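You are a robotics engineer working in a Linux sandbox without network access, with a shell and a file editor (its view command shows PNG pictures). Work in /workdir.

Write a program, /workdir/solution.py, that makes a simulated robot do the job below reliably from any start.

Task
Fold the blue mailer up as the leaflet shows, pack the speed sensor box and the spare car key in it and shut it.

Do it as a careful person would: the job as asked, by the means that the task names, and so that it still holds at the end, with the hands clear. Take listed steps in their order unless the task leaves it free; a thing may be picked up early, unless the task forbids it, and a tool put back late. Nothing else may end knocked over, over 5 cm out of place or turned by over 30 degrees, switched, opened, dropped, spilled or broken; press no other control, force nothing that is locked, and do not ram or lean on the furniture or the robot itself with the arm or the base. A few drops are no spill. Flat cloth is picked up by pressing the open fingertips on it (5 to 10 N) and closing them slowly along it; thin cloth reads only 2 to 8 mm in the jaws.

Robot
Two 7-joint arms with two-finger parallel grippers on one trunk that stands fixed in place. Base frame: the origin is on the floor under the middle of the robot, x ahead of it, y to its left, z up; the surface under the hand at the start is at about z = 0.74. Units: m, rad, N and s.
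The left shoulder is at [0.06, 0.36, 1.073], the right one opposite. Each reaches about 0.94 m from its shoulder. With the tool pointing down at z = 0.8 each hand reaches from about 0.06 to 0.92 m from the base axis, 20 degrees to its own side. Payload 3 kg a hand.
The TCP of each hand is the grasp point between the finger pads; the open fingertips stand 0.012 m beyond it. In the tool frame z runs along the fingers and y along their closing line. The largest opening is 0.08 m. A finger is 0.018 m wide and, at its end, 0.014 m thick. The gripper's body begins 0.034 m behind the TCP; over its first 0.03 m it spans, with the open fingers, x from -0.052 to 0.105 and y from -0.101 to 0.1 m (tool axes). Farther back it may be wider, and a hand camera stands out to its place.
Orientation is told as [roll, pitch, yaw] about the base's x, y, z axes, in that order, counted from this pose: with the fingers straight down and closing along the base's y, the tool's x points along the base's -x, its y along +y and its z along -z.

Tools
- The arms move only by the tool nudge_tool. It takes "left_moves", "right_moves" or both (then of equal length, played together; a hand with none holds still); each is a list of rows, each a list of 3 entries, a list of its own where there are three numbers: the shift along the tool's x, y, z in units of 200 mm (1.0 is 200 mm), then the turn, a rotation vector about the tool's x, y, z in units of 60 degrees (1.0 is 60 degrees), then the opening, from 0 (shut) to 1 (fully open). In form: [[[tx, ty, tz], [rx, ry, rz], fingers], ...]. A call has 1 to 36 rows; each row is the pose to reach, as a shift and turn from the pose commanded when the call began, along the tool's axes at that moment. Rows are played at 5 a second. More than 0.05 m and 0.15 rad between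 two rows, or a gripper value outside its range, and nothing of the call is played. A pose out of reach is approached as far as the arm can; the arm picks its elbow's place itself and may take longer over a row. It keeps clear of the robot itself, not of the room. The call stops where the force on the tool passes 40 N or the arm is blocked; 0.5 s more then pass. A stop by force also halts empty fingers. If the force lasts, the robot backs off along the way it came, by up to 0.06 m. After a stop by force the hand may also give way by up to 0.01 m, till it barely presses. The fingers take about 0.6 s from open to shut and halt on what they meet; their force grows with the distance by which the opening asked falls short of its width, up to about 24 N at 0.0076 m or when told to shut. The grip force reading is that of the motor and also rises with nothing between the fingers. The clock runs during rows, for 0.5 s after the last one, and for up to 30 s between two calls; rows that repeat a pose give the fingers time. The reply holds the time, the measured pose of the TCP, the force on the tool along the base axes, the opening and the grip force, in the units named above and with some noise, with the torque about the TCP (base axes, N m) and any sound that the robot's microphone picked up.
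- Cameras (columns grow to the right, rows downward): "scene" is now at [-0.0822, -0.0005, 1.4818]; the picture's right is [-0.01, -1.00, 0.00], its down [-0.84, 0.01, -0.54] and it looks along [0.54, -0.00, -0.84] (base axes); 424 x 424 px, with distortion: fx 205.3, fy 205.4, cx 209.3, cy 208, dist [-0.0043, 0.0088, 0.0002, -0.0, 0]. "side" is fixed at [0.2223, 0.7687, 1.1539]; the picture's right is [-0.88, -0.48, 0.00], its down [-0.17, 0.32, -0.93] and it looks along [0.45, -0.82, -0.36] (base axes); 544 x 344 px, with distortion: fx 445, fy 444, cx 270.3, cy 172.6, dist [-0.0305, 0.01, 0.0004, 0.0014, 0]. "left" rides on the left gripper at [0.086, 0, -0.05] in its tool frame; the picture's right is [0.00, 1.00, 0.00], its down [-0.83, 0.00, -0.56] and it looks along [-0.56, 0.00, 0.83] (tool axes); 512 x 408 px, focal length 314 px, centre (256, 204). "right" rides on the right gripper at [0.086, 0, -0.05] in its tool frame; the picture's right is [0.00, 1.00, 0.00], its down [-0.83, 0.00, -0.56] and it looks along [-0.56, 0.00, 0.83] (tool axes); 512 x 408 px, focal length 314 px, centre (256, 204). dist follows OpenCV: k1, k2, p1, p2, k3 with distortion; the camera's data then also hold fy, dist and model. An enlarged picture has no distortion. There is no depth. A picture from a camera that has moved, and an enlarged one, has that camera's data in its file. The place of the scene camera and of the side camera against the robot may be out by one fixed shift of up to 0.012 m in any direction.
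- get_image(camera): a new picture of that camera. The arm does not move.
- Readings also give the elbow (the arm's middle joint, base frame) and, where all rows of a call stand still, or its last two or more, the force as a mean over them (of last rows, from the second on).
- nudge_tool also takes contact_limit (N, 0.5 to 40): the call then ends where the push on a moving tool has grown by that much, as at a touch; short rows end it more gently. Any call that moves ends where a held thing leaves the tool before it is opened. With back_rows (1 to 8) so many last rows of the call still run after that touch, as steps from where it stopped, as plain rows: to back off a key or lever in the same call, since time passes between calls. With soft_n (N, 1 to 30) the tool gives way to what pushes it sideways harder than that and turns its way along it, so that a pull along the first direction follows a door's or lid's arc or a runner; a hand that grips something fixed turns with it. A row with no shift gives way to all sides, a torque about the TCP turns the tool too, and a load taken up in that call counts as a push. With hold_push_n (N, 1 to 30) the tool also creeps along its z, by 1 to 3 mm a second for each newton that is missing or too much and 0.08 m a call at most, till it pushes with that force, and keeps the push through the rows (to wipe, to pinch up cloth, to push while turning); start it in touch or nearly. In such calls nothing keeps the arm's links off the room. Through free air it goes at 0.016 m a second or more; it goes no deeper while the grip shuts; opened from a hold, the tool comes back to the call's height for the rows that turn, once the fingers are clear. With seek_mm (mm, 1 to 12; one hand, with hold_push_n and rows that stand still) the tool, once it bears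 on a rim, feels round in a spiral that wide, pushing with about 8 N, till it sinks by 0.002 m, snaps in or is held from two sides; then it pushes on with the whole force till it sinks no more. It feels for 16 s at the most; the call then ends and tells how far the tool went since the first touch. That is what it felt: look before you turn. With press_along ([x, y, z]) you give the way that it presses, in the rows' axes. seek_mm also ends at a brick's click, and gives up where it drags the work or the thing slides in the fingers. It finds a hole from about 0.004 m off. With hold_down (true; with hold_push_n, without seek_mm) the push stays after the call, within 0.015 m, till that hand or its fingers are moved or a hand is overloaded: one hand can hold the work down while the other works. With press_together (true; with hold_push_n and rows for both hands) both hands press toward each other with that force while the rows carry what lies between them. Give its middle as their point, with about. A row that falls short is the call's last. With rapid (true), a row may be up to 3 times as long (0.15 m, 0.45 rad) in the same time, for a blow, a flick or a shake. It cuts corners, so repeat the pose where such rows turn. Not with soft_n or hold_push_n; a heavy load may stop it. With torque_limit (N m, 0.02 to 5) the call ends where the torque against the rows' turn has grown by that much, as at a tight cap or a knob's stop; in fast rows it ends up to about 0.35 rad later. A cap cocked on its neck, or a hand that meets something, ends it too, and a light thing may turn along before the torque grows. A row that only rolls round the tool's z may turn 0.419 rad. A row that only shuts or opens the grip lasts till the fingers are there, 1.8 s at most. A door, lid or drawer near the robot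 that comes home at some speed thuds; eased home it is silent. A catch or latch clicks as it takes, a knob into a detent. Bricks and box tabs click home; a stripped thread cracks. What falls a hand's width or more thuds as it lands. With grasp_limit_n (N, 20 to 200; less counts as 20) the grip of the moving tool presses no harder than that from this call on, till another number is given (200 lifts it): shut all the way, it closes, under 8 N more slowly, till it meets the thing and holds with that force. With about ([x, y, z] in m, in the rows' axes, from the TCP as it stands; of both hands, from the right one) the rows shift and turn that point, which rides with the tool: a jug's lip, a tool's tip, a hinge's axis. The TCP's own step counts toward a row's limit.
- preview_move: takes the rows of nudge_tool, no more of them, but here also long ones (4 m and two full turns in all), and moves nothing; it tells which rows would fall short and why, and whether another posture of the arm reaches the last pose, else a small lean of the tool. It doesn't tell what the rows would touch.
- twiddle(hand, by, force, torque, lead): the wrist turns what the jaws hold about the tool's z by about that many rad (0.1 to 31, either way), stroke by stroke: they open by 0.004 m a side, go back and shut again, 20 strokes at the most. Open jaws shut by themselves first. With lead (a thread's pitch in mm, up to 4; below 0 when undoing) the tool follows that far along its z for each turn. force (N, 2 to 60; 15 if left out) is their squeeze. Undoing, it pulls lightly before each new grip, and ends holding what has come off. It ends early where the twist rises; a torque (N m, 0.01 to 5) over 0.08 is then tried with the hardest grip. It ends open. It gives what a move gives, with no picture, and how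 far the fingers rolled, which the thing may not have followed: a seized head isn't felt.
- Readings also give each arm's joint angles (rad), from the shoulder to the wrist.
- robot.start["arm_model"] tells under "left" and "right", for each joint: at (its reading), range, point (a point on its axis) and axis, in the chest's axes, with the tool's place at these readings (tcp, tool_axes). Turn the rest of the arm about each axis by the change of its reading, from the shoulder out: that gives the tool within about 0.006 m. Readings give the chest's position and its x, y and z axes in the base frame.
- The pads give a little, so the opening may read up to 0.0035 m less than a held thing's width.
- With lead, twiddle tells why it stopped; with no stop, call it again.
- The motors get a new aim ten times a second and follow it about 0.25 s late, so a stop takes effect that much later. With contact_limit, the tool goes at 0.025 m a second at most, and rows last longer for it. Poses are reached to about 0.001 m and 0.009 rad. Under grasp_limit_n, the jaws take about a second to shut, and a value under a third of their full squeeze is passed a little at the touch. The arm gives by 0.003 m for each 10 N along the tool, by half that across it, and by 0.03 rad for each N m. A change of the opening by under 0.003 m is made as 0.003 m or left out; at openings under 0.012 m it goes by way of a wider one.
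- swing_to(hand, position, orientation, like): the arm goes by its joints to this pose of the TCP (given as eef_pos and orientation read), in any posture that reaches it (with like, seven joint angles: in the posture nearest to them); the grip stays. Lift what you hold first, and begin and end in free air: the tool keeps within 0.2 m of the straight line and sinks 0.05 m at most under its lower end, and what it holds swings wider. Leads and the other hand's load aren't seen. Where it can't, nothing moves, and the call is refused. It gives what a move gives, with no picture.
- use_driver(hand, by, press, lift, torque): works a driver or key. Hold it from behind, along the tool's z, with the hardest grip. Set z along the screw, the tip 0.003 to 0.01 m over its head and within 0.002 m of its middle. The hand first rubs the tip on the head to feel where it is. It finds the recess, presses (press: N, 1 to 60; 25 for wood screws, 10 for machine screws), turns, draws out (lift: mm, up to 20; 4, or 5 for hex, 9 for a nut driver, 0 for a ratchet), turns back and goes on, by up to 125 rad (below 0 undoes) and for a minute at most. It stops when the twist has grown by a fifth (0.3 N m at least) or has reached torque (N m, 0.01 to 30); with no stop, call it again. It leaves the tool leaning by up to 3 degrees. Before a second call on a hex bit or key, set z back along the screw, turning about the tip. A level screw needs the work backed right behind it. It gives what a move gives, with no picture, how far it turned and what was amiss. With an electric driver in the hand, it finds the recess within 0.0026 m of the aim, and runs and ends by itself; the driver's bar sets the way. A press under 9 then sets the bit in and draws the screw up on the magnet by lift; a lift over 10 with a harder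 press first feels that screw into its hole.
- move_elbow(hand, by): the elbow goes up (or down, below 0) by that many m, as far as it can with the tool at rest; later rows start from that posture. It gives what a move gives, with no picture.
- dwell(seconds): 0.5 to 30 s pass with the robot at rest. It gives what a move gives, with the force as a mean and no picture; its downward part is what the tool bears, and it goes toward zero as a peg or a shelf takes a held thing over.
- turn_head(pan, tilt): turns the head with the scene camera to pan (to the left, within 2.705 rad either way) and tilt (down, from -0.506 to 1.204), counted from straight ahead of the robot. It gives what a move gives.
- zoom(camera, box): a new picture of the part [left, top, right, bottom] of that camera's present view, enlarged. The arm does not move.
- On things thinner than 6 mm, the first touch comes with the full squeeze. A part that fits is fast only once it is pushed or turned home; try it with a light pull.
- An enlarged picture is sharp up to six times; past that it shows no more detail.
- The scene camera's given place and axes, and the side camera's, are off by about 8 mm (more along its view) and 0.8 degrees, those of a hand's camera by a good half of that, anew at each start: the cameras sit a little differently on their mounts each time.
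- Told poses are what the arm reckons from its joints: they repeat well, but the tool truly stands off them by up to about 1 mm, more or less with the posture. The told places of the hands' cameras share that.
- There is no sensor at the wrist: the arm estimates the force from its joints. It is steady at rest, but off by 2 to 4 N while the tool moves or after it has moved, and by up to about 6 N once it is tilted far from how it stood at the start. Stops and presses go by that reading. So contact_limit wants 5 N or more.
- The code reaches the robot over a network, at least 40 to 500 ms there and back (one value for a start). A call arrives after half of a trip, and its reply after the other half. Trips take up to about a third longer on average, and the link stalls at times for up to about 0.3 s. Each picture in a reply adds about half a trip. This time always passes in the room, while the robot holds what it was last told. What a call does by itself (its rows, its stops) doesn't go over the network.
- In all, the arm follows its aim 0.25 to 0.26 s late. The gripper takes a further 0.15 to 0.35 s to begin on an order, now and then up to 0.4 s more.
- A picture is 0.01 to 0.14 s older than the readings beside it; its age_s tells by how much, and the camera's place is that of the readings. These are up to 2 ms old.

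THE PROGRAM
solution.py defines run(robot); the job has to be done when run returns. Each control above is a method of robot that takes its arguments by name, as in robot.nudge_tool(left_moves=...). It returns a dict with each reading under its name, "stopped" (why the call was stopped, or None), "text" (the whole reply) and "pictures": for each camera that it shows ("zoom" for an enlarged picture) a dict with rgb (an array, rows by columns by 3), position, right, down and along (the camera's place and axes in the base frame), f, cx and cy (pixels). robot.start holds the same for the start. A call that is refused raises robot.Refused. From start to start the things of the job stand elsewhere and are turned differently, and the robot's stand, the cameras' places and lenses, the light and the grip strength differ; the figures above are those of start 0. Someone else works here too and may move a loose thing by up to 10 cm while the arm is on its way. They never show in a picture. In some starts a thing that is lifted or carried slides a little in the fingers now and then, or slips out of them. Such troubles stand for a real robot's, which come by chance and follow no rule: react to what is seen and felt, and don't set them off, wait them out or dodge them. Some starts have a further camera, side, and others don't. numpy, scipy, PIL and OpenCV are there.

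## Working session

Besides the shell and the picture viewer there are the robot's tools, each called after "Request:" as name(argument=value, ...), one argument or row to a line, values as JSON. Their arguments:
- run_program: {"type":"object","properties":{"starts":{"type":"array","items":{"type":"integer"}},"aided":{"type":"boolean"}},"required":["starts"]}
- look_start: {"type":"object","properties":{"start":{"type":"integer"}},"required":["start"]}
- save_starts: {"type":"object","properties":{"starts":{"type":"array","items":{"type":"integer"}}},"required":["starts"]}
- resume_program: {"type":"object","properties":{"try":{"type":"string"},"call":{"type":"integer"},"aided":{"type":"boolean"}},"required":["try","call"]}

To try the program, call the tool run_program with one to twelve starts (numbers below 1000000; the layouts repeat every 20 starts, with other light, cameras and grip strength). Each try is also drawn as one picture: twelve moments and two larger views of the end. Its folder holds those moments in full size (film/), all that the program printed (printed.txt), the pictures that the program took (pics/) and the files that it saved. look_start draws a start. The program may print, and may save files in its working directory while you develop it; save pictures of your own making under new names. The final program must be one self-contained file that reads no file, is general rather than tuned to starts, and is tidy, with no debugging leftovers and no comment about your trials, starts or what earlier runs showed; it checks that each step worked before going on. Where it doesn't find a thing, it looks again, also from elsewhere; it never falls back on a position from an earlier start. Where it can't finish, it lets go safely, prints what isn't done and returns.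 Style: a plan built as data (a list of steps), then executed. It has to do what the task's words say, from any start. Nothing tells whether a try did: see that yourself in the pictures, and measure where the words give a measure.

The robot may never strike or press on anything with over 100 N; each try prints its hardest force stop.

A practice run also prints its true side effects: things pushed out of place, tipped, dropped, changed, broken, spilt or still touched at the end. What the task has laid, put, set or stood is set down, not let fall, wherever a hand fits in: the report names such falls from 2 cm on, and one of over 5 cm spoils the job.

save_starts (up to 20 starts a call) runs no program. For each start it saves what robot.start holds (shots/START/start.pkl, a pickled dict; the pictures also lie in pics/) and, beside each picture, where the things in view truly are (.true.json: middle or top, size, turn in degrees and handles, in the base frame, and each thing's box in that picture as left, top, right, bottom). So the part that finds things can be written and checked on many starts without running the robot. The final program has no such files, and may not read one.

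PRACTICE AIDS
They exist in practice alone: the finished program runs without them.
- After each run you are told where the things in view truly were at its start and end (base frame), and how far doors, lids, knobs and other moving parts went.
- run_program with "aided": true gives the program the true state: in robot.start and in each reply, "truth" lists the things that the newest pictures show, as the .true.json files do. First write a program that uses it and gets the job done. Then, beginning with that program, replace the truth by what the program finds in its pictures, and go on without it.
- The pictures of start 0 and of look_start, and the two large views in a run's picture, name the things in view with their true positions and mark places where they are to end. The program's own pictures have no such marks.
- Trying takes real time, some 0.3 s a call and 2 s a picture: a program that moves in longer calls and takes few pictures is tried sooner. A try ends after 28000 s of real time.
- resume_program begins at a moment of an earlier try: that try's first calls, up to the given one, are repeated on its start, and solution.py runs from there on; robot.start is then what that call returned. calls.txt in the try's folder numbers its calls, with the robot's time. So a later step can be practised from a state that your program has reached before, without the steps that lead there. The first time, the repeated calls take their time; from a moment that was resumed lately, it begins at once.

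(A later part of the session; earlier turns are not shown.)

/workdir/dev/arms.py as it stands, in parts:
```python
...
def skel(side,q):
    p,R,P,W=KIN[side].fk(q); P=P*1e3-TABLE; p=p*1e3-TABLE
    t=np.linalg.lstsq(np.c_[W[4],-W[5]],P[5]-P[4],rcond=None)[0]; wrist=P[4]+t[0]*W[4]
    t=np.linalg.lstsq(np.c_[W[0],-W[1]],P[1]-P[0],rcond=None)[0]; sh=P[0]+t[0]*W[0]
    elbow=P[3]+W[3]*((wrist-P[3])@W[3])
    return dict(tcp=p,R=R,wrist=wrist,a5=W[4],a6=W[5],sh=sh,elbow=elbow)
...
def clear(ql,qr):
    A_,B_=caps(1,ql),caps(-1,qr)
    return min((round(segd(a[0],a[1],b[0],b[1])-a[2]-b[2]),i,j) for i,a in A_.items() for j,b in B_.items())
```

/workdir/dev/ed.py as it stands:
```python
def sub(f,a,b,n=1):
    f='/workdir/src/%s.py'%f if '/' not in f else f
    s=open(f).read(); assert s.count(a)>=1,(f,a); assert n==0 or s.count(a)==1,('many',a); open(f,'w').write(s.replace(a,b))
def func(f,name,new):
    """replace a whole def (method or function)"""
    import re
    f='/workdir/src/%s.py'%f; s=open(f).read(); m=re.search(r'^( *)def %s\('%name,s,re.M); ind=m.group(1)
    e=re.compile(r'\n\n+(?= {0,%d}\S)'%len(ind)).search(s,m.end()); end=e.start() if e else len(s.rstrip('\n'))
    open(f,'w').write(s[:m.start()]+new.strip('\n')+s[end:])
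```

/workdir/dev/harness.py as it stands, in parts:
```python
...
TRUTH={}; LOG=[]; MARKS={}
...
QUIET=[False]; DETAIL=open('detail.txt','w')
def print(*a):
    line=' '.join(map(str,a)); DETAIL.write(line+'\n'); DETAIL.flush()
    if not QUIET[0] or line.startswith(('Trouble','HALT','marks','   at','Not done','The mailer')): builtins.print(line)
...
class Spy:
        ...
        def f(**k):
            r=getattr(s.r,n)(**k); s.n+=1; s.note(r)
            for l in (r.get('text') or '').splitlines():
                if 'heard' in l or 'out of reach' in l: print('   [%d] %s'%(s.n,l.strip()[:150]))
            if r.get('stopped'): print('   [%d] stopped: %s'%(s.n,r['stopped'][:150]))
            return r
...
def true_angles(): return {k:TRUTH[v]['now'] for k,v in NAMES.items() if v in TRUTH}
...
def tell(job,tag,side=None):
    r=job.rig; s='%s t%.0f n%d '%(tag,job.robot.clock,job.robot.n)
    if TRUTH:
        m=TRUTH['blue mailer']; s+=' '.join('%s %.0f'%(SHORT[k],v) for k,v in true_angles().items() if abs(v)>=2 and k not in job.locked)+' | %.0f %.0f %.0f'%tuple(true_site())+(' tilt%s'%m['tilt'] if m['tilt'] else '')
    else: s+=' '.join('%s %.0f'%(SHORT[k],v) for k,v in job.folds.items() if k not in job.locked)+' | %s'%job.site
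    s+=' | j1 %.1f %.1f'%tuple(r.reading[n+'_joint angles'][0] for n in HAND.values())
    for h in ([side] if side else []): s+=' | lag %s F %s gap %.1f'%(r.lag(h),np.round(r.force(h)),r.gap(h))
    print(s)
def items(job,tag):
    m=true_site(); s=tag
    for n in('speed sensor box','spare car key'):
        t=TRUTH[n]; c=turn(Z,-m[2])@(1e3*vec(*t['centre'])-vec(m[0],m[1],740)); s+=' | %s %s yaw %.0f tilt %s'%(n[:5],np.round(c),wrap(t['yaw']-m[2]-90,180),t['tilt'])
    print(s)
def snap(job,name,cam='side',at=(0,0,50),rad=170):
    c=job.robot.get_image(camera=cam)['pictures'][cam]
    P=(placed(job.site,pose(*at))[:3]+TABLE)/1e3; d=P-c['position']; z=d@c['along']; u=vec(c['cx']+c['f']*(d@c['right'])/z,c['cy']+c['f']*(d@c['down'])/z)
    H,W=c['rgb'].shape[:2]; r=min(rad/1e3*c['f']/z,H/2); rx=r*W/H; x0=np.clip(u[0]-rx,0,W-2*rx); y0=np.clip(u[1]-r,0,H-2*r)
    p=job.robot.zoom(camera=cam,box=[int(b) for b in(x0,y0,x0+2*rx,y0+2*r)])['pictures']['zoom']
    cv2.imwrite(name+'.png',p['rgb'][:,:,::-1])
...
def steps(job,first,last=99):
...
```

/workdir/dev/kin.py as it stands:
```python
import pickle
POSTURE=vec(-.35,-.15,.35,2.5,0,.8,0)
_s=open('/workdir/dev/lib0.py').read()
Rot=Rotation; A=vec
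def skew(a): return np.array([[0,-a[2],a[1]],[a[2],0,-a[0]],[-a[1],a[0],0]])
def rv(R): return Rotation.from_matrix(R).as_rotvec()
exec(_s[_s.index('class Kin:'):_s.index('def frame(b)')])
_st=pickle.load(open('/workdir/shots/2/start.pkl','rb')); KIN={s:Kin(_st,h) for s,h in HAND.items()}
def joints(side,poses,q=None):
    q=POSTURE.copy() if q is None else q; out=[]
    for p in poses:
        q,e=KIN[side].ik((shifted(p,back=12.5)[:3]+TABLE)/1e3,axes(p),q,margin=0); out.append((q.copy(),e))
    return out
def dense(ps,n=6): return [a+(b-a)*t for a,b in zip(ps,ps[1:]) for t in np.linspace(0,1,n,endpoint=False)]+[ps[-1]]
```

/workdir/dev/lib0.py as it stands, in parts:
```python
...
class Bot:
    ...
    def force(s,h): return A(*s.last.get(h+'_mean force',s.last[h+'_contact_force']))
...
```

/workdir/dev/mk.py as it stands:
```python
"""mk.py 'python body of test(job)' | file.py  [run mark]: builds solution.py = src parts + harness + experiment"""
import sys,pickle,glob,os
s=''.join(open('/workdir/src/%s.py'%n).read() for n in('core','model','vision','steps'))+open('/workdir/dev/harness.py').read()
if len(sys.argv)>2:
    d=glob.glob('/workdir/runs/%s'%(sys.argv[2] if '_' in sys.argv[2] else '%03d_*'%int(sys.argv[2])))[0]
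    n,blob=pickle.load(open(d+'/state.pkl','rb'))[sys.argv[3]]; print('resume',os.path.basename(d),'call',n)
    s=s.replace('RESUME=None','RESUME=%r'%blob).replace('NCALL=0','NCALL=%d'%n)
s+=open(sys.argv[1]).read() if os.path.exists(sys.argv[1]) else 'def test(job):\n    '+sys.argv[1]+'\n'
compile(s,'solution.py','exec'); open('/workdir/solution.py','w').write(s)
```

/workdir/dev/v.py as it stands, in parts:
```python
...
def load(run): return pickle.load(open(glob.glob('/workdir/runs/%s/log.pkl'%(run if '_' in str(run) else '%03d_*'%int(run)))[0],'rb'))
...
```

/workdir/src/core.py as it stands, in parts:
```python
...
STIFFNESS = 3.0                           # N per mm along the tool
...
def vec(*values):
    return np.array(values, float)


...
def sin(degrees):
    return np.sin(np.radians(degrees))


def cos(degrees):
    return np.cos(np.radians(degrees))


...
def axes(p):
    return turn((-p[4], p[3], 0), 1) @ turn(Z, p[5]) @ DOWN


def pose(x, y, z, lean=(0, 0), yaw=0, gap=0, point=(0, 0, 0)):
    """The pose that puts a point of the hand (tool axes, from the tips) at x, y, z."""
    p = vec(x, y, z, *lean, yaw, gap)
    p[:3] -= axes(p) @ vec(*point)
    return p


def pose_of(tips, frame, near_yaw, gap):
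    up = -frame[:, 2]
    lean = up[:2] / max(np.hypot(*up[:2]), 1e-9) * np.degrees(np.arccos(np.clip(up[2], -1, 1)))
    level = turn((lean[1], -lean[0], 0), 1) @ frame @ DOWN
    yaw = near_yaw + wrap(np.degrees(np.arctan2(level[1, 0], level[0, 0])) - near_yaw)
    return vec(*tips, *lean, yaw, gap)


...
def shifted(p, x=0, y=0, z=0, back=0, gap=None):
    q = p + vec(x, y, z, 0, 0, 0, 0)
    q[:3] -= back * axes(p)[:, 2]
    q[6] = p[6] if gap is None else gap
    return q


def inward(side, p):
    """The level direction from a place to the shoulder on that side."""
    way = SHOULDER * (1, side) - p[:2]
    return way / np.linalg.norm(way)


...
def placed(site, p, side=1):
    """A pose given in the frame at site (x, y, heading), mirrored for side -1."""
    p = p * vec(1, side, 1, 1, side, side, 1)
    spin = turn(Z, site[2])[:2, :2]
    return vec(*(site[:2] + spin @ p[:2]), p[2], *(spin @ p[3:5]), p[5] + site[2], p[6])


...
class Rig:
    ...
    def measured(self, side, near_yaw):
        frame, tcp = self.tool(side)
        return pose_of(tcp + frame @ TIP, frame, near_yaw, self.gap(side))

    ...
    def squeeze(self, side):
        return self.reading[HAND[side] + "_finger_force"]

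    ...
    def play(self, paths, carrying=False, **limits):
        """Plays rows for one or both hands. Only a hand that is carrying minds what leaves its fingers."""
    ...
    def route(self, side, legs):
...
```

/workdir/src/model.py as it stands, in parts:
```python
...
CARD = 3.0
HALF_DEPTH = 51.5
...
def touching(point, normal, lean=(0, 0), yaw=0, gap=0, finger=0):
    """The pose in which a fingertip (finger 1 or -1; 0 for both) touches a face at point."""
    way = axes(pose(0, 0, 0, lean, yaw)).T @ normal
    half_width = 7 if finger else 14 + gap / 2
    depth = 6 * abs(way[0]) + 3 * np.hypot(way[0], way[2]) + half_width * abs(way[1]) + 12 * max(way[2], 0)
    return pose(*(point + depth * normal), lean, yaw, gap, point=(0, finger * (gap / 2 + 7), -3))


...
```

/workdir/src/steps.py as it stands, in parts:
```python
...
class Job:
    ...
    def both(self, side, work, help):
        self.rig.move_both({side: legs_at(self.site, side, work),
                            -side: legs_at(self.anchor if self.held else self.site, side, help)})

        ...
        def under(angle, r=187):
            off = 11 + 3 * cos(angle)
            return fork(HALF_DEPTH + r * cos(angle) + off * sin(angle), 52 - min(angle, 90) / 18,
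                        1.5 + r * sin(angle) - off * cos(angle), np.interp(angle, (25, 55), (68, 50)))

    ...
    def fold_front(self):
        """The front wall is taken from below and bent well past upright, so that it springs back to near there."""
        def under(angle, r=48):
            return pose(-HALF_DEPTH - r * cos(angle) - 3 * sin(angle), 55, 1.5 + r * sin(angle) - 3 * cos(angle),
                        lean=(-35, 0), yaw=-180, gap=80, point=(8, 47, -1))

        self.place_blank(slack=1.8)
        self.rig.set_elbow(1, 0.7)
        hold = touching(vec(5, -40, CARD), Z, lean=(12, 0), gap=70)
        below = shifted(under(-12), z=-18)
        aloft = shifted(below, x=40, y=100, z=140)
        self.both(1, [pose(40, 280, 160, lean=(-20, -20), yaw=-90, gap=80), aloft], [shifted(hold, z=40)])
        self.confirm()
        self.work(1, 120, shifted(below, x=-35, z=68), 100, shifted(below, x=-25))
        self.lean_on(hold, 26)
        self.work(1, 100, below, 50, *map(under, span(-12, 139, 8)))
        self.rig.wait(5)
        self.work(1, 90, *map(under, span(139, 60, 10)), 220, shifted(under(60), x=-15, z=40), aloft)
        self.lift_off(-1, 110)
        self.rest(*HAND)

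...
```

Request:
resume_program(
  try="088_start202",
  call=103,
  aided=true,
)

```text
start 202: the program ran to its end; ended at 233 s after 29 calls; force stops 0; side effects: none; picture: runs/089_start202/film.png
truly, at the start (base frame, m): blue mailer middle [0.603, -0.074, 0.741], turned 109.0 degrees; speed sensor box middle [0.507, 0.34, 0.75], turned 98.0 degrees; blue mailer inside top [0.599, -0.075, 0.743], turned 109.0 degrees; spare car key middle [0.63, -0.375, 0.748], turned -103.0 degrees; blue mailer left lid wing middle [0.481, -0.22, 0.741], turned to 0.0 degrees (shut 90.0, open 0.0); blue mailer left back ear middle [0.562, -0.201, 0.741], turned to 0.0 degrees (shut 90.0, open 0.0); blue mailer lid middle [0.449, -0.126, 0.741], turned to -0.0 degrees (shut 90.0, open 0.0); blue mailer left wall top middle [0.652, -0.219, 0.741], turned to -0.0 degrees (shut 90.0, open 0.0); blue mailer left outer wall middle [0.641, -0.186, 0.741], turned to -0.0 degrees (shut 90.0, open 0.0); blue mailer back wall middle [0.525, -0.1, 0.741], turned to -0.0 degrees (shut 90.0, open 0.0); blue mailer left inner wall middle [0.663, -0.25, 0.741], turned to -0.0 degrees (shut 90.0, open 0.0); blue mailer tuck flap middle [0.377, -0.151, 0.741], turned to -0.0 degrees (shut 90.0, open 0.0); blue mailer left front ear middle [0.714, -0.15, 0.741], turned to -0.0 degrees (shut 90.0, open 0.0); blue mailer right lid wing middle [0.417, -0.032, 0.741], turned to 0.0 degrees (shut 90.0, open 0.0); blue mailer right inner wall middle [0.543, 0.102, 0.741], turned to -0.0 degrees (shut 90.0, open 0.0); blue mailer right back ear middle [0.492, 0.002, 0.741], turned to 0.0 degrees (shut 90.0, open 0.0)
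truly, at the end (base frame, m): blue mailer middle [0.463, -0.01, 0.741], turned -92.0 degrees; speed sensor box middle [0.624, 0.441, 0.75], turned -180.0 degrees; blue mailer inside top [0.467, -0.01, 0.743], turned -92.0 degrees; spare car key middle [0.505, -0.441, 0.748], turned -90.0 degrees; blue mailer right inner wall middle [0.457, -0.195, 0.742], turned to 0.0 degrees (shut 90.0, open 0.0); blue mailer left inner wall middle [0.469, 0.176, 0.742], turned to 0.0 degrees (shut 90.0, open 0.0); blue mailer right lid wing middle [0.595, -0.113, 0.815], turned to 0.0 degrees (shut 90.0, open 0.0); blue mailer right wall top middle [0.458, -0.162, 0.742], turned to 0.0 degrees (shut 90.0, open 0.0); blue mailer left wall top middle [0.468, 0.143, 0.742], turned to 0.0 degrees (shut 90.0, open 0.0); blue mailer right back ear middle [0.533, -0.119, 0.761], turned to 0.2 degrees (shut 90.0, open 0.0); blue mailer left lid wing middle [0.601, 0.085, 0.815], turned to 0.1 degrees (shut 90.0, open 0.0); blue mailer right outer wall middle [0.459, -0.128, 0.742], turned to 0.0 degrees (shut 90.0, open 0.0); blue mailer right front ear middle [0.402, -0.115, 0.77], turned to -1.4 degrees (shut 90.0, open 0.0); blue mailer left back ear middle [0.54, 0.095, 0.761], turned to 0.3 degrees (shut 90.0, open 0.0); blue mailer left outer wall middle [0.467, 0.109, 0.742], turned to 0.1 degrees (shut 90.0, open 0.0); blue mailer left front ear middle [0.409, 0.1, 0.77], turned to -1.4 degrees (shut 90.0, open 0.0)
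truly, parts that move: blue mailer left lid wing turns from 90 (shut) to 0 (open) degrees: 0 at the start, 0 to 0.1 on the way, 0.1 at the end; blue mailer left back ear turns from 90 (shut) to 0 (open) degrees: 0 at the start, 0 to 2.4 on the way, 0.3 at the end; blue mailer lid turns from 90 (shut) to 0 (open) degrees: -0 at the start, -0 to 8.6 on the way, 0.9 at the end; blue mailer left wall top turns from 90 (shut) to 0 (open) degrees: -0 at the start, -0 to -0 on the way, 0 at the end; blue mailer left outer wall turns from 90 (shut) to 0 (open) degrees: -0 at the start, -0 to 0.1 on the way, 0.1 at the end; blue mailer back wall turns from 90 (shut) to 0 (open) degrees: -0 at the start, -0.2 to 40.9 on the way, 40.8 at the end; blue mailer left inner wall turns from 90 (shut) to 0 (open) degrees: -0 at the start, -0 to -0 on the way, 0 at the end; blue mailer tuck flap turns from 90 (shut) to 0 (open) degrees: -0 at the start, -0 to 1.4 on the way, 1.4 at the end
[515, 360, 210, 0, 0, 0] [-0.3, -0.1, 0.3, 2.5, 0.0, 0.7, -0.0] t184
[511, 305, 180, -12, -12, -55] [-0.6, -0.1, 0.7, 2.7, -0.4, 0.4, -0.5] t190
[487, 253, 149, -23, -16, -109] [-0.6, -0.1, 0.8, 2.7, -1.1, 0.4, -0.6] t192
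[424, 207, 116, -32, -3, -163] [-0.5, -0.0, 0.9, 2.7, -2.0, 0.2, -0.6] t195
[403, 192, 105, -35, 1, -181] [-0.5, -0.0, 0.9, 2.8, -2.2, 0.3, -0.6] t196
[331, 93, -1, -35, 1, -181] [-0.1, 0.6, 0.9, 2.7, -2.2, 0.9, -0.5] t199
[336, 93, -35, -35, 1, -181] [-0.1, 0.7, 0.8, 2.6, -2.2, 1.0, -0.5] t200
[363, 93, 16, -35, 1, -181] [-0.2, 0.5, 0.9, 2.6, -2.1, 0.8, -0.6] t208
[412, 92, 44, -35, 1, -181] [-0.3, 0.5, 0.9, 2.6, -2.1, 0.7, -0.7] t211
[442, 91, 30, -35, 1, -181] [-0.3, 0.6, 0.8, 2.5, -2.1, 0.7, -0.7] t212
[381, 92, 36, -35, 1, -181] [-0.2, 0.5, 0.9, 2.6, -2.1, 0.7, -0.6] t220
[403, 192, 105, -35, 1, -181] [-0.5, -0.0, 0.9, 2.8, -2.3, 0.3, -0.5] t222
[440, 248, 140, -23, 0, -121] [-0.6, -0.1, 0.7, 2.8, -1.2, -0.0, -0.8] t226
[477, 304, 175, -12, 0, -60] [0.1, -0.2, 0.0, 2.8, -0.1, 0.3, -0.9] t228
[515, 360, 210, 0, 0, 0] [-0.1, -0.1, 0.1, 2.5, 0.0, 0.7, -0.0] t231
end t233 n132 front 78 back 41 | 463 -10 -2 | j1 -0.2 -0.3
marks 6:104 end:132
```

```bash
cd /workdir && cat > /tmp/e.py <<'EOF'
exec(open('/workdir/dev/ed.py').read())
sub('steps','''        aloft = shifted(below, x=40, y=100, z=140)
        self.both(1, [pose(40, 280, 160, lean=(-20, -20), yaw=-90, gap=80), aloft], [shifted(hold, z=40)])
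''','''        roll_over = [pose(40, 280, 160, lean=(-20, -20), yaw=-90, gap=80), shifted(below, x=40, y=100, z=140)]
        self.both(1, roll_over, [shifted(hold, z=40)])
''')
sub('steps','shifted(under(60), x=-15, z=40), aloft)','shifted(under(60), x=-15, z=40), *roll_over[::-1])')
EOF
python3 /tmp/e.py; cat > dev/x41.py <<'EOF'
def test(job):
    QUIET[0]=True; play=job.rig.play; k=[0]
    def p(paths,*a,**o):
        play(paths,*a,**o)
        if any(f.name=='raise_side' for f in traceback.extract_stack()):
            k[0]+=1; job.robot.get_image(camera='scene'); job.robot.get_image(camera='left')
            with suppress(job.robot.Refused): snap(job,'s%d'%k[0],'side',(0,120,30),150)
            builtins.print(k[0],'inner',TRUTH['left inner wall']['centre'],'floor',TRUTH['blue mailer']['centre'],TRUTH['blue mailer']['tilt'],{n:v for n,v in true_angles().items() if n in('left outer','left top','left inner')},'grip %.0f'%job.rig.squeeze(-1))
            if k[0]==5: raise KeyError
    job.rig.play=p
    with suppress(KeyError): steps(job,13,14)
EOF
python3 dev/mk.py dev/x41.py 088_start207 13
```

```text
resume 088_start207 call 181
```

Request:
resume_program(
  try="088_start207",
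  call=181,
  aided=true,
)

```text
start 207: the program ran to its end; ended at 519 s after 35 calls; force stops 0; side effects: pp mailer front is still touched; picture: runs/090_start207/film.png
truly, at the start (base frame, m): blue mailer middle [0.559, -0.097, 0.741], turned -70.0 degrees; speed sensor box middle [0.635, 0.24, 0.75], turned -145.0 degrees; blue mailer inside top [0.563, -0.096, 0.743], turned -70.0 degrees; spare car key middle [0.553, -0.336, 0.748], turned -49.0 degrees; blue mailer right inner wall middle [0.622, -0.272, 0.741], turned to -0.0 degrees (shut 90.0, open 0.0); blue mailer left lid wing middle [0.679, 0.051, 0.741], turned to 0.0 degrees (shut 90.0, open 0.0); blue mailer right front ear middle [0.52, -0.225, 0.741], turned to -0.0 degrees (shut 90.0, open 0.0); blue mailer right wall top middle [0.611, -0.241, 0.741], turned to -0.0 degrees (shut 90.0, open 0.0); blue mailer left back ear middle [0.599, 0.031, 0.741], turned to 0.0 degrees (shut 90.0, open 0.0); blue mailer right outer wall middle [0.599, -0.209, 0.741], turned to -0.0 degrees (shut 90.0, open 0.0); blue mailer left inner wall middle [0.496, 0.078, 0.741], turned to -0.0 degrees (shut 90.0, open 0.0); blue mailer left wall top middle [0.508, 0.047, 0.741], turned to -0.0 degrees (shut 90.0, open 0.0); blue mailer lid middle [0.712, -0.042, 0.741], turned to -0.0 degrees (shut 90.0, open 0.0); blue mailer tuck flap middle [0.784, -0.016, 0.741], turned to -0.0 degrees (shut 90.0, open 0.0); blue mailer left outer wall middle [0.519, 0.015, 0.741], turned to -0.0 degrees (shut 90.0, open 0.0); blue mailer back wall middle [0.637, -0.069, 0.741], turned to -0.0 degrees (shut 90.0, open 0.0)
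truly, at the end (base frame, m): blue mailer middle [0.597, 0.0, 0.742], turned -90.0 degrees; speed sensor box middle [0.625, 0.44, 0.75], turned -180.0 degrees; blue mailer inside top [0.601, 0.0, 0.743], turned -90.0 degrees; spare car key middle [0.505, -0.444, 0.748], turned 91.0 degrees; blue mailer front wall middle [0.546, 0.0, 0.772], turned to 90.0 degrees (shut 90.0, open 0.0); blue mailer right wall top middle [0.597, -0.086, 0.803], turned to 80.5 degrees (shut 90.0, open 0.0); blue mailer right inner wall middle [0.597, -0.082, 0.774], turned to 98.8 degrees (shut 90.0, open 0.0); blue mailer right outer wall middle [0.597, -0.089, 0.772], turned to 89.6 degrees (shut 90.0, open 0.0); blue mailer right back ear middle [0.626, -0.086, 0.771], turned to 89.4 degrees (shut 90.0, open 0.0); blue mailer left inner wall middle [0.597, 0.165, 0.802], turned to 1.4 degrees (shut 90.0, open 0.0); blue mailer back wall middle [0.649, -0.001, 0.772], turned to 88.7 degrees (shut 90.0, open 0.0); blue mailer right lid wing middle [0.651, -0.1, 0.853], turned to -1.4 degrees (shut 90.0, open 0.0); blue mailer lid middle [0.651, -0.001, 0.853], turned to 0.2 degrees (shut 90.0, open 0.0); blue mailer left wall top middle [0.597, 0.139, 0.781], turned to 1.3 degrees (shut 90.0, open 0.0); blue mailer left front ear middle [0.568, 0.083, 0.771], turned to 93.8 degrees (shut 90.0, open 0.0); blue mailer left back ear middle [0.627, 0.085, 0.771], turned to 87.6 degrees (shut 90.0, open 0.0)
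truly, parts that move: blue mailer right inner wall turns from 90 (shut) to 0 (open) degrees: -0 at the start, -0 to 109 on the way, 98.8 at the end; blue mailer left lid wing turns from 90 (shut) to 0 (open) degrees: 0 at the start, -1 to 0 on the way, -1 at the end; blue mailer right front ear turns from 90 (shut) to 0 (open) degrees: -0 at the start, -1.5 to 160.1 on the way, 89.5 at the end; blue mailer right wall top turns from 90 (shut) to 0 (open) degrees: -0 at the start, -0.3 to 98.3 on the way, 80.5 at the end; blue mailer left back ear turns from 90 (shut) to 0 (open) degrees: 0 at the start, -37.2 to 151.7 on the way, 87.6 at the end; blue mailer right outer wall turns from 90 (shut) to 0 (open) degrees: -0 at the start, -0 to 89.9 on the way, 89.6 at the end; blue mailer left inner wall turns from 90 (shut) to 0 (open) degrees: -0 at the start, -0 to 4.7 on the way, 1.4 at the end; blue mailer left wall top turns from 90 (shut) to 0 (open) degrees: -0 at the start, -0 to 5.4 on the way, 1.3 at the end
1 inner [0.596, 0.186, 0.744] floor [0.597, 0.0, 0.742] 0 {'left outer': 0.5, 'left top': 1.2, 'left inner': 1.1} grip 25
2 inner [0.596, 0.182, 0.789] floor [0.596, -0.002, 0.76] 8 {'left outer': 0.4, 'left top': 1.2, 'left inner': 1.1} grip 25
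3 inner [0.596, 0.182, 0.789] floor [0.596, -0.002, 0.76] 8 {'left outer': 0.4, 'left top': 1.2, 'left inner': 1.1} grip 25
4 inner [0.597, 0.182, 0.765] floor [0.597, 0.0, 0.742] 0 {'left outer': 10.3, 'left top': 5.4, 'left inner': 4.7} grip 26
5 inner [0.597, 0.165, 0.801] floor [0.597, 0.0, 0.742] 0 {'left outer': 10.3, 'left top': 1.3, 'left inner': 1.4} grip 25
marks 13:182 end:216
```

```bash
cd /workdir && for r in 088_start207:182,210 087_start207:180,250 087_start202:252,285; do echo $r; sed -n ${r#*:}p runs/${r%:*}/calls.txt | awk '{if(p)printf "%s:%.1f%s ", $1,$2-p,substr($4,1,1); p=$2}'; echo; done
```

```text
088_start207:182,210
183:2.1n 184:1.3s 185:0.4z 186:4.5n 187:0.4z 188:3.9n 189:1.7n 190:1.7s 191:1.8n 192:1.7n 193:1.2n 194:1.8n 195:5.1n 196:4.9n 197:1.2n 198:4.3n 199:1.6n 200:4.9n 201:4.9n 202:2.3n 203:3.7n 204:4.8n 205:3.6n 206:3.1n 207:1.8s 208:0.3z 209:5.1n 210:2.0n 
087_start207:180,250
181:6.7n 182:2.2n 183:1.1s 184:0.4z 185:5.5n 186:0.5z 187:3.7n 188:1.6n 189:1.6s 190:1.9n 191:1.7n 192:1.3n 193:1.9n 194:5.8n 195:5.7n 196:1.0n 197:4.3n 198:1.5n 199:4.4n 200:4.2n 201:4.3n 202:4.4n 203:4.4n 204:4.3n 205:4.3n 206:3.5n 207:1.9n 208:2.7s 209:0.5z 210:3.6n 211:1.9n 212:1.5n 213:1.4n 214:1.1s 215:1.9n 216:1.9n 217:2.9n 218:2.4n 219:1.2s 220:0.4z 221:6.2n 222:0.4z 223:3.8n 224:1.7n 225:1.6s 226:1.9n 227:1.9n 228:1.2n 229:1.9n 230:5.1n 231:5.0n 232:1.0n 233:4.3n 234:1.6n 235:5.3n 236:1.4n 237:4.3n 238:2.8n 239:2.2n 240:1.8s 241:0.4z 242:5.7n 243:2.2n 244:1.1s 245:0.4z 246:0.6z 247:1.4n 248:1.1s 249:1.7n 250:0.3g 
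087_start202:252,285
253:1.7n 254:0.9s 255:0.1z 256:4.4n 257:0.1z 258:4.2n 259:1.3n 260:1.3s 261:1.6n 262:1.9n 263:0.9n 264:1.6n 265:4.8n 266:4.6n 267:0.8n 268:4.0n 269:1.3n 270:3.9n 271:4.0n 272:4.0n 273:4.0n 274:4.0n 275:4.0n 276:4.0n 277:2.5n 278:1.5n 279:1.6s 280:0.1z 281:3.2n 282:1.5n 283:1.2n 284:1.2n 285:0.8s 
```

```bash
cd /workdir && cat > dev/x42.py <<'EOF'
def test(job):
    job.site=vec(597,0,0); job.robot.get_image(camera='scene'); job.robot.get_image(camera='left'); tell(job,'now')
    snap(job,'a_scene','scene',(0,90,30),190)
    with suppress(job.robot.Refused): snap(job,'a_side','side',(0,120,30),150)
EOF
python3 dev/mk.py dev/x42.py
```

```text
(no output)
```

Request:
resume_program(
  try="087_start207",
  call=209,
  aided=true,
)

```text
start 207: the program ran to its end; ended at 569 s after 6 calls; force stops 0; side effects: pp mailer front is still touched; picture: runs/091_start207/film.png
truly, at the start (base frame, m): blue mailer middle [0.559, -0.097, 0.741], turned -70.0 degrees; speed sensor box middle [0.635, 0.24, 0.75], turned -145.0 degrees; blue mailer inside top [0.563, -0.096, 0.743], turned -70.0 degrees; spare car key middle [0.553, -0.336, 0.748], turned -49.0 degrees; blue mailer right inner wall middle [0.622, -0.272, 0.741], turned to -0.0 degrees (shut 90.0, open 0.0); blue mailer left lid wing middle [0.679, 0.051, 0.741], turned to 0.0 degrees (shut 90.0, open 0.0); blue mailer right front ear middle [0.52, -0.225, 0.741], turned to -0.0 degrees (shut 90.0, open 0.0); blue mailer right wall top middle [0.611, -0.241, 0.741], turned to -0.0 degrees (shut 90.0, open 0.0); blue mailer left back ear middle [0.599, 0.031, 0.741], turned to 0.0 degrees (shut 90.0, open 0.0); blue mailer right outer wall middle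 [0.599, -0.209, 0.741], turned to -0.0 degrees (shut 90.0, open 0.0); blue mailer left inner wall middle [0.496, 0.078, 0.741], turned to -0.0 degrees (shut 90.0, open 0.0); blue mailer left wall top middle [0.508, 0.047, 0.741], turned to -0.0 degrees (shut 90.0, open 0.0); blue mailer lid middle [0.712, -0.042, 0.741], turned to -0.0 degrees (shut 90.0, open 0.0); blue mailer tuck flap middle [0.784, -0.016, 0.741], turned to -0.0 degrees (shut 90.0, open 0.0); blue mailer left outer wall middle [0.519, 0.015, 0.741], turned to -0.0 degrees (shut 90.0, open 0.0); blue mailer back wall middle [0.637, -0.069, 0.741], turned to -0.0 degrees (shut 90.0, open 0.0)
truly, at the end (base frame, m): blue mailer middle [0.599, 0.001, 0.742], turned -90.0 degrees; speed sensor box middle [0.626, 0.439, 0.75], turned 180.0 degrees; blue mailer inside top [0.603, 0.001, 0.743], turned -90.0 degrees; spare car key middle [0.506, -0.443, 0.748], turned 90.0 degrees; blue mailer right front ear middle [0.57, -0.085, 0.771], turned to 89.5 degrees (shut 90.0, open 0.0); blue mailer right wall top middle [0.599, -0.085, 0.803], turned to 82.2 degrees (shut 90.0, open 0.0); blue mailer right inner wall middle [0.599, -0.081, 0.774], turned to 97.0 degrees (shut 90.0, open 0.0); blue mailer front wall middle [0.547, 0.001, 0.772], turned to 90.0 degrees (shut 90.0, open 0.0); blue mailer right outer wall middle [0.599, -0.088, 0.772], turned to 89.6 degrees (shut 90.0, open 0.0); blue mailer right back ear middle [0.628, -0.085, 0.771], turned to 89.4 degrees (shut 90.0, open 0.0); blue mailer back wall middle [0.651, 0.0, 0.772], turned to 88.8 degrees (shut 90.0, open 0.0); blue mailer right lid wing middle [0.653, -0.099, 0.853], turned to -1.4 degrees (shut 90.0, open 0.0); blue mailer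 lid middle [0.652, 0.0, 0.853], turned to 0.1 degrees (shut 90.0, open 0.0); blue mailer left front ear middle [0.57, 0.085, 0.771], turned to 91.0 degrees (shut 90.0, open 0.0); blue mailer left back ear middle [0.628, 0.086, 0.771], turned to 87.7 degrees (shut 90.0, open 0.0); blue mailer tuck flap middle [0.653, 0.0, 0.929], turned to 0.8 degrees (shut 90.0, open 0.0)
truly, parts that move: blue mailer right inner wall turns from 90 (shut) to 0 (open) degrees: -0 at the start, -0 to 101.1 on the way, 97 at the end; blue mailer left lid wing turns from 90 (shut) to 0 (open) degrees: 0 at the start, -1.2 to 0.1 on the way, -1.1 at the end; blue mailer right front ear turns from 90 (shut) to 0 (open) degrees: -0 at the start, -0.8 to 159.6 on the way, 89.5 at the end; blue mailer right wall top turns from 90 (shut) to 0 (open) degrees: -0 at the start, -0.3 to 98.7 on the way, 82.2 at the end; blue mailer left back ear turns from 90 (shut) to 0 (open) degrees: 0 at the start, -35.8 to 151.6 on the way, 87.7 at the end; blue mailer right outer wall turns from 90 (shut) to 0 (open) degrees: -0 at the start, -0.2 to 90.2 on the way, 89.6 at the end; blue mailer left inner wall turns from 90 (shut) to 0 (open) degrees: -0 at the start, -0 to 0.9 on the way, 0.7 at the end; blue mailer left wall top turns from 90 (shut) to 0 (open) degrees: -0 at the start, -0 to 1.1 on the way, 0.9 at the end
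now t566 n2 front 90 back 89 fearL 91 bearL 88 fearR 90 bearR 89 outerR 90 topR 82 innerR 97 | 599 0 0 | j1 -0.2 -0.3
marks end:6
```

```bash
cd /workdir && cat > dev/x42.py <<'EOF'
def test(job):
    job.site=vec(597,0,0); job.robot.get_image(camera='scene'); job.robot.get_image(camera='left'); tell(job,'now',-1)
    print(TRUTH['left inner wall']['centre'],TRUTH['blue mailer']['centre'],job.rig.squeeze(-1),job.rig.measured(-1,90),job.rig.measured(1,0))
    snap(job,'a_scene','scene',(0,50,30),190)
    with suppress(job.robot.Refused): snap(job,'a_side','side',(0,60,30),170)
EOF
python3 dev/mk.py dev/x42.py
```

```text
(no output)
```

Request:
resume_program(
  try="087_start207",
  call=191,
  aided=true,
)

```text
start 207: the program ran to its end; ended at 509 s after 6 calls; force stops 0; side effects: pp mailer front is still touched; picture: runs/092_start207/film.png
truly, at the start (base frame, m): blue mailer middle [0.559, -0.097, 0.741], turned -70.0 degrees; speed sensor box middle [0.635, 0.24, 0.75], turned -145.0 degrees; blue mailer inside top [0.563, -0.096, 0.743], turned -70.0 degrees; spare car key middle [0.553, -0.336, 0.748], turned -49.0 degrees; blue mailer right inner wall middle [0.622, -0.272, 0.741], turned to -0.0 degrees (shut 90.0, open 0.0); blue mailer left lid wing middle [0.679, 0.051, 0.741], turned to 0.0 degrees (shut 90.0, open 0.0); blue mailer right front ear middle [0.52, -0.225, 0.741], turned to -0.0 degrees (shut 90.0, open 0.0); blue mailer right wall top middle [0.611, -0.241, 0.741], turned to -0.0 degrees (shut 90.0, open 0.0); blue mailer left back ear middle [0.599, 0.031, 0.741], turned to 0.0 degrees (shut 90.0, open 0.0); blue mailer right outer wall middle [0.599, -0.209, 0.741], turned to -0.0 degrees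 (shut 90.0, open 0.0); blue mailer left inner wall middle [0.496, 0.078, 0.741], turned to -0.0 degrees (shut 90.0, open 0.0); blue mailer left wall top middle [0.508, 0.047, 0.741], turned to -0.0 degrees (shut 90.0, open 0.0); blue mailer lid middle [0.712, -0.042, 0.741], turned to -0.0 degrees (shut 90.0, open 0.0); blue mailer tuck flap middle [0.784, -0.016, 0.741], turned to -0.0 degrees (shut 90.0, open 0.0); blue mailer left outer wall middle [0.519, 0.015, 0.741], turned to -0.0 degrees (shut 90.0, open 0.0); blue mailer back wall middle [0.637, -0.069, 0.741], turned to -0.0 degrees (shut 90.0, open 0.0)
truly, at the end (base frame, m): blue mailer middle [0.596, -0.006, 0.742], turned -90.0 degrees; speed sensor box middle [0.626, 0.439, 0.75], turned 180.0 degrees; blue mailer inside top [0.6, -0.006, 0.744], turned -90.0 degrees; spare car key middle [0.506, -0.443, 0.748], turned 90.0 degrees; blue mailer right wall top middle [0.596, -0.091, 0.803], turned to 82.2 degrees (shut 90.0, open 0.0); blue mailer right inner wall middle [0.596, -0.087, 0.774], turned to 97.1 degrees (shut 90.0, open 0.0); blue mailer front wall middle [0.545, -0.006, 0.772], turned to 90.1 degrees (shut 90.0, open 0.0); blue mailer right outer wall middle [0.596, -0.094, 0.772], turned to 89.6 degrees (shut 90.0, open 0.0); blue mailer left inner wall middle [0.597, 0.18, 0.745], turned to 0.7 degrees (shut 90.0, open 0.0); blue mailer right back ear middle [0.625, -0.091, 0.771], turned to 89.4 degrees (shut 90.0, open 0.0); blue mailer left wall top middle [0.597, 0.147, 0.744], turned to 0.9 degrees (shut 90.0, open 0.0); blue mailer back wall middle [0.648, -0.006, 0.773], turned to 88.8 degrees (shut 90.0, open 0.0); blue mailer right lid wing middle [0.65, -0.106, 0.852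], turned to -1.4 degrees (shut 90.0, open 0.0); blue mailer left outer wall middle [0.597, 0.113, 0.743], turned to 0.0 degrees (shut 90.0, open 0.0); blue mailer lid middle [0.65, -0.007, 0.853], turned to 0.1 degrees (shut 90.0, open 0.0); blue mailer left front ear middle [0.568, 0.078, 0.772], turned to 93.5 degrees (shut 90.0, open 0.0)
truly, parts that move: blue mailer right inner wall turns from 90 (shut) to 0 (open) degrees: -0 at the start, -0 to 101.1 on the way, 97.1 at the end; blue mailer left lid wing turns from 90 (shut) to 0 (open) degrees: 0 at the start, -1.2 to 0.1 on the way, -1.1 at the end; blue mailer right front ear turns from 90 (shut) to 0 (open) degrees: -0 at the start, -0.8 to 159.6 on the way, 89.5 at the end; blue mailer right wall top turns from 90 (shut) to 0 (open) degrees: -0 at the start, -0.3 to 98.7 on the way, 82.2 at the end; blue mailer left back ear turns from 90 (shut) to 0 (open) degrees: 0 at the start, -35.8 to 151.6 on the way, 87.7 at the end; blue mailer right outer wall turns from 90 (shut) to 0 (open) degrees: -0 at the start, -0.2 to 90.2 on the way, 89.6 at the end; blue mailer left inner wall turns from 90 (shut) to 0 (open) degrees: -0 at the start, -0 to 0.9 on the way, 0.7 at the end; blue mailer left wall top turns from 90 (shut) to 0 (open) degrees: -0 at the start, -0 to 1.1 on the way, 0.9 at the end
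now t505 n2 front 90 back 89 fearR 90 bearR 89 outerR 90 topR 82 innerR 97 | 596 -6 0 | j1 -0.7 -0.5 | lag [0. 0. 0.] F [-2. -2.  1.] gap 2.8
[0.597, 0.18, 0.743] [0.596, -0.006, 0.742] 24.8 [544.5 -56.2  52.8  -0.4 -39.8  89.5   2.8] [578.5 214.7  55.3   0.3  49.8  -0.6  79.9]
marks end:6
```

```bash
cd /workdir; cat > dev/x43.py <<'EOF'
def test(job):
    r=job.rig; r.aim[-1][6]=80; r.aim[1][6]=80; p=shifted(r.aim[-1],z=-55); force=18
    askew = force * (0.04 * inward(-1, p) - 0.002 * p[3:5])
    rows=r.route(-1,[shifted(p, z=25), 60, shifted(p, z=5), 4, p, shifted(p, *askew, -force / STIFFNESS)])
    def show(t):
        job.robot.get_image(camera='scene'); job.robot.get_image(camera='right')
        builtins.print(t,'z %.1f lag'%r.aim[-1][2],r.lag(-1),'F',np.round(r.force(-1)),np.round(r.reading['right_joint angles'],2).tolist(),TRUTH['blue mailer']['tilt'])
    show(0); builtins.print(len(rows),np.round(r.reading['left_joint angles'],2).tolist())
    for a,b in ((0,4),(4,11),(11,14),(14,16),(16,18),(18,30)):
        if rows[a:b]: r.play({-1:rows[a:b]}); show(b)
EOF
python3 dev/mk.py dev/x43.py; cat > /tmp/k.py <<'EOF'
exec(open('/workdir/dev/arms.py').read())
import re,os
np.set_printoptions(precision=2,suppress=True,linewidth=200)
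for d in sorted(glob.glob('/workdir/runs/08[148]_*')):
    L=pickle.load(open(d+'/log.pkl','rb')); t=open(d+'/detail.txt').read(); ed=int(re.search(r'edge (\d+)',t)[1]); k=int(re.search(r'== (\d+) (raise_back)',t)[1])
    Q=[e for e in L if e[0]=='q' and e[2]==k and pose_of(np.zeros(3),skel(-1,np.array(e[4]))['R'],0,0)[3]<-22]
    print(d[-6:],ed,np.array(Q[0][4])[[0,1,2,4,5]],np.array(Q[1][4])[[0,1,2,4,5]],np.round(Q[1][6]))
EOF
python3 /tmp/k.py
```

```text
tart13 415 [ 0.48  0.41  0.2  -1.4   0.35] [ 1.36  0.68 -0.66 -0.87 -0.07] [-2. -2. 17.]
tart22 414 [ 0.45  0.41  0.23 -1.4   0.36] [ 1.35  0.66 -0.65 -0.92 -0.07] [-2.  0.  6.]
tart26 414 [ 0.48  0.41  0.21 -1.4   0.36] [ 1.36  0.68 -0.66 -0.83 -0.07] [ 1. -4. 19.]
tart27 416 [ 0.46  0.41  0.23 -1.39  0.36] [ 1.28  0.66 -0.6  -1.07 -0.03] [ 1. -2. 18.]
tart32 464 [ 0.68  0.46 -0.06 -1.18  0.25] [ 0.72  0.61 -0.12 -1.38  0.2 ] [-3. -3.  5.]
art100 415 [ 0.46  0.41  0.23 -1.39  0.37] [ 1.38  0.68 -0.67 -0.8  -0.07] [ 0. -3. 17.]
art101 465 [ 0.44  0.48  0.19 -1.31  0.34] [ 0.46  0.62  0.16 -1.5   0.33] [ 1. -3. 19.]
art103 415 [ 0.48  0.41  0.2  -1.39  0.35] [ 1.36  0.68 -0.66 -0.86 -0.07] [-3. -2. 15.]
art104 463 [ 0.57  0.46  0.05 -1.29  0.27] [ 0.63  0.61 -0.02 -1.48  0.24] [ 1. -3. 15.]
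art105 414 [ 0.49  0.41  0.2  -1.39  0.35] [ 1.38  0.68 -0.67 -0.77 -0.09] [-2. -2. 20.]
art108 464 [ 0.67  0.47 -0.05 -1.2   0.25] [ 0.74  0.62 -0.13 -1.38  0.2 ] [ 2. -2. 15.]
art109 465 [ 0.47  0.47  0.16 -1.29  0.33] [ 0.5   0.62  0.12 -1.49  0.31] [ 1. -6. 15.]
art111 414 [ 0.47  0.41  0.22 -1.41  0.35] [ 1.37  0.68 -0.67 -0.85 -0.09] [-1. -1. 14.]
art200 414 [ 0.44  0.41  0.26 -1.38  0.39] [ 1.37  0.67 -0.65 -0.81 -0.06] [-1. -0. 16.]
art202 415 [ 0.45  0.41  0.24 -1.39  0.37] [ 1.36  0.68 -0.66 -0.86 -0.08] [-2.  2. 15.]
art207 415 [ 0.48  0.41  0.2  -1.39  0.35] [ 1.37  0.68 -0.66 -0.78 -0.09] [-2. -2. 19.]
```

Request:
resume_program(
  try="087_start200",
  call=88,
  aided=true,
)

```text
start 200: the program ran to its end; ended at 162 s after 17 calls; force stops 0; side effects: pp mailer is still touched; pp mailer flap is still touched; picture: runs/093_start200/film.png
truly, at the start (base frame, m): blue mailer middle [0.609, 0.064, 0.741], turned -63.0 degrees; speed sensor box middle [0.615, 0.286, 0.75], turned 163.0 degrees; blue mailer inside top [0.612, 0.065, 0.743], turned -63.0 degrees; spare car key middle [0.542, -0.191, 0.748], turned -29.0 degrees; blue mailer left inner wall middle [0.524, 0.229, 0.741], turned to -0.0 degrees (shut 90.0, open 0.0); blue mailer left wall top middle [0.539, 0.2, 0.741], turned to -0.0 degrees (shut 90.0, open 0.0); blue mailer left outer wall middle [0.555, 0.169, 0.741], turned to -0.0 degrees (shut 90.0, open 0.0); blue mailer left front ear middle [0.488, 0.122, 0.741], turned to -0.0 degrees (shut 90.0, open 0.0); blue mailer left back ear middle [0.632, 0.196, 0.741], turned to 0.0 degrees (shut 90.0, open 0.0); blue mailer right front ear middle [0.586, -0.069, 0.741], turned to -0.0 degrees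 (shut 90.0, open 0.0); blue mailer right wall top middle [0.679, -0.072, 0.741], turned to -0.0 degrees (shut 90.0, open 0.0); blue mailer right inner wall middle [0.694, -0.102, 0.741], turned to -0.0 degrees (shut 90.0, open 0.0); blue mailer left lid wing middle [0.708, 0.226, 0.741], turned to 0.0 degrees (shut 90.0, open 0.0); blue mailer front wall middle [0.536, 0.026, 0.741], turned to 0.0 degrees (shut 90.0, open 0.0); blue mailer right outer wall middle [0.663, -0.042, 0.741], turned to -0.0 degrees (shut 90.0, open 0.0); blue mailer back wall middle [0.682, 0.101, 0.741], turned to -0.0 degrees (shut 90.0, open 0.0)
truly, at the end (base frame, m): blue mailer middle [0.459, -0.01, 0.741], turned -93.0 degrees; speed sensor box middle [0.624, 0.44, 0.75], turned -180.0 degrees; blue mailer inside top [0.463, -0.011, 0.743], turned -93.0 degrees; spare car key middle [0.504, -0.441, 0.748], turned 90.0 degrees; blue mailer tuck flap middle [0.689, -0.023, 0.797], turned to 1.0 degrees (shut 90.0, open 0.0); blue mailer front wall middle [0.377, -0.006, 0.741], turned to -1.5 degrees (shut 90.0, open 0.0); blue mailer back wall middle [0.54, -0.015, 0.747], turned to 11.2 degrees (shut 90.0, open 0.0); blue mailer left lid wing middle [0.623, 0.08, 0.77], turned to 0.1 degrees (shut 90.0, open 0.0); blue mailer lid middle [0.617, -0.019, 0.77], turned to 8.7 degrees (shut 90.0, open 0.0); blue mailer left outer wall middle [0.466, 0.108, 0.742], turned to 0.0 degrees (shut 90.0, open 0.0); blue mailer right outer wall middle [0.452, -0.129, 0.742], turned to 0.0 degrees (shut 90.0, open 0.0); blue mailer left front ear middle [0.384, 0.101, 0.741], turned to 1.3 degrees (shut 90.0, open 0.0); blue mailer right front ear middle [0.373, -0.113, 0.741], turned to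 0.0 degrees (shut 90.0, open 0.0); blue mailer left back ear middle [0.545, 0.093, 0.747], turned to 0.1 degrees (shut 90.0, open 0.0); blue mailer right back ear middle [0.533, -0.122, 0.748], turned to 0.9 degrees (shut 90.0, open 0.0); blue mailer left wall top middle [0.467, 0.142, 0.742], turned to 0.0 degrees (shut 90.0, open 0.0)
truly, parts that move: blue mailer left inner wall turns from 90 (shut) to 0 (open) degrees: -0 at the start, -0 to -0 on the way, 0 at the end; blue mailer left wall top turns from 90 (shut) to 0 (open) degrees: -0 at the start, -0 to -0 on the way, 0 at the end; blue mailer left outer wall turns from 90 (shut) to 0 (open) degrees: -0 at the start, -0 to -0 on the way, 0 at the end; blue mailer left front ear turns from 90 (shut) to 0 (open) degrees: -0 at the start, -0 to 1.3 on the way, 1.3 at the end; blue mailer left back ear turns from 90 (shut) to 0 (open) degrees: 0 at the start, 0 to 0.1 on the way, 0.1 at the end; blue mailer right front ear turns from 90 (shut) to 0 (open) degrees: -0 at the start, -0 to -0 on the way, 0 at the end; blue mailer right wall top turns from 90 (shut) to 0 (open) degrees: -0 at the start, -0 to -0 on the way, 0 at the end; blue mailer right inner wall turns from 90 (shut) to 0 (open) degrees: -0 at the start, -0 to -0 on the way, 0 at the end
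0 z 61.3 lag [0. 0. 0.] F [0. 0. 0.] [0.45, 0.41, 0.24, 2.32, -1.38, 0.38, 2.01] 12
18 [-0.17, 1.0, 0.58, 1.56, 1.03, 0.84, -0.7]
4 z 10.5 lag [-0.1  0.1  0.6] F [3. 0. 2.] [1.16, 0.59, -0.48, 2.28, -1.22, 0.06, 2.06] 8
11 z 5.5 lag [0.1 1.1 2.8] F [0. 0. 8.] [1.3, 0.64, -0.6, 2.31, -1.01, -0.01, 1.91] 3
14 z 3.3 lag [0.2 1.1 3.4] F [ 1.  1. 11.] [1.32, 0.66, -0.62, 2.32, -0.94, -0.03, 1.86] 0
16 z 1.8 lag [0.3 1.2 4.7] F [-1. -1. 15.] [1.35, 0.66, -0.64, 2.33, -0.86, -0.04, 1.79] 0
18 z 0.3 lag [0.2 1.5 6.1] F [-2. -1. 17.] [1.37, 0.67, -0.65, 2.35, -0.76, -0.06, 1.71] 0
marks end:17
```

```bash
cd /workdir && cat > /tmp/k.py <<'EOF'
exec(open('/workdir/dev/arms.py').read())
np.set_printoptions(precision=2,suppress=True,linewidth=200)
def fork(u, v, z, lean=68): return pose(u, v, z, lean=(0, lean), gap=80, point=(0, 40, 0))
def under(angle, r=187):
    off = 11 + 3 * cos(angle)
    return fork(HALF_DEPTH + r * cos(angle) + off * sin(angle), 52 - min(angle, 90) / 18, 1.5 + r * sin(angle) - off * cos(angle), np.interp(angle, (25, 55), (68, 50)))
for L,rot in((25,0),(25,15),(27,22)):
  hold = touching(vec(-10, 0, CARD), Z, lean=(-L*cos(rot), -L*sin(rot)), yaw=rot,gap=80)
  n=vec(-sin(105),0,cos(105)); wall=min((hold[:3]+axes(hold)@vec(x,y,z-12.5)-(51.5,0,0))@n for x,y,z in[(-30,100,-40),(-30,-100,-40),(-30,100,-100),(-30,-100,-100),(-52,0,-64)])
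  for x in(455,510,565):
    site=vec(x,-10,0); s='L%d rot%d wall%.0f x%d'%(L,rot,wall,x)
    ql=joints(1,dense([pose(x+55,360,210),placed(site,under(60)),placed(site,under(105))]))[-1][0]
    for out in(.35,-.5):
        P=[pose(x+55,-360,210),placed(site,pose(-103,-40,10,lean=(-10,0))),placed(site,shifted(hold,z=55)),placed(site,hold)]
        q,e=joints(-1,dense(P,10),vec(-out,-.15,out,2.5,0,.8,0))[-1]
        q2,_=joints(-1,[shifted(P[-1],z=-6)],q)[0]
        s+=' | %s dq %.3f c%d'%(q[[0,1,4,5,6]],np.linalg.norm(q2-q),clear(ql,q)[0])
    print(s)
EOF
python3 /tmp/k.py
```

```text
L25 rot0 wall19 x455 | [ 1.27  0.64 -1.25 -0.02  2.08] dq 0.072 c16 | [ 1.46  0.69 -0.38 -0.13  1.35] dq 0.026 c16
L25 rot0 wall19 x510 | [ 0.73  0.61 -1.41  0.19  2.02] dq 0.038 c16 | [ 1.3   0.72 -0.01 -0.09  0.93] dq 0.024 c16
L25 rot0 wall19 x565 | [ 0.77  0.69 -1.12  0.12  1.72] dq 0.032 c16 | [ 1.18  0.77  0.18 -0.03  0.69] dq 0.022 c16
L25 rot15 wall11 x455 | [ 0.21  0.61 -1.87  0.37  2.08] dq 0.087 c39 | [ 1.37  0.69 -0.46 -0.28  1.13] dq 0.026 c39
L25 rot15 wall11 x510 | [ 0.7   0.63 -1.68  0.06  2.01] dq 0.053 c39 | [ 1.13  0.68 -0.11 -0.21  0.7 ] dq 0.023 c39
L25 rot15 wall11 x565 | [ 0.77  0.71 -1.22 -0.04  1.57] dq 0.047 c39 | [ 0.97  0.72  0.09 -0.14  0.42] dq 0.021 c39
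L27 rot22 wall2 x455 | [ 0.13  0.63 -2.04  0.37  2.08] dq 0.052 c54 | [ 1.38  0.72 -0.47 -0.39  1.04] dq 0.027 c54
L27 rot22 wall2 x510 | [ 0.47  0.64 -1.96  0.13  2.08] dq 0.071 c54 | [ 1.08  0.69 -0.16 -0.31  0.6 ] dq 0.023 c54
L27 rot22 wall2 x565 | [ 0.99  0.8  -1.28 -0.26  1.63] dq 0.064 c54 | [ 0.88  0.72  0.04 -0.23  0.32] dq 0.021 c54
```

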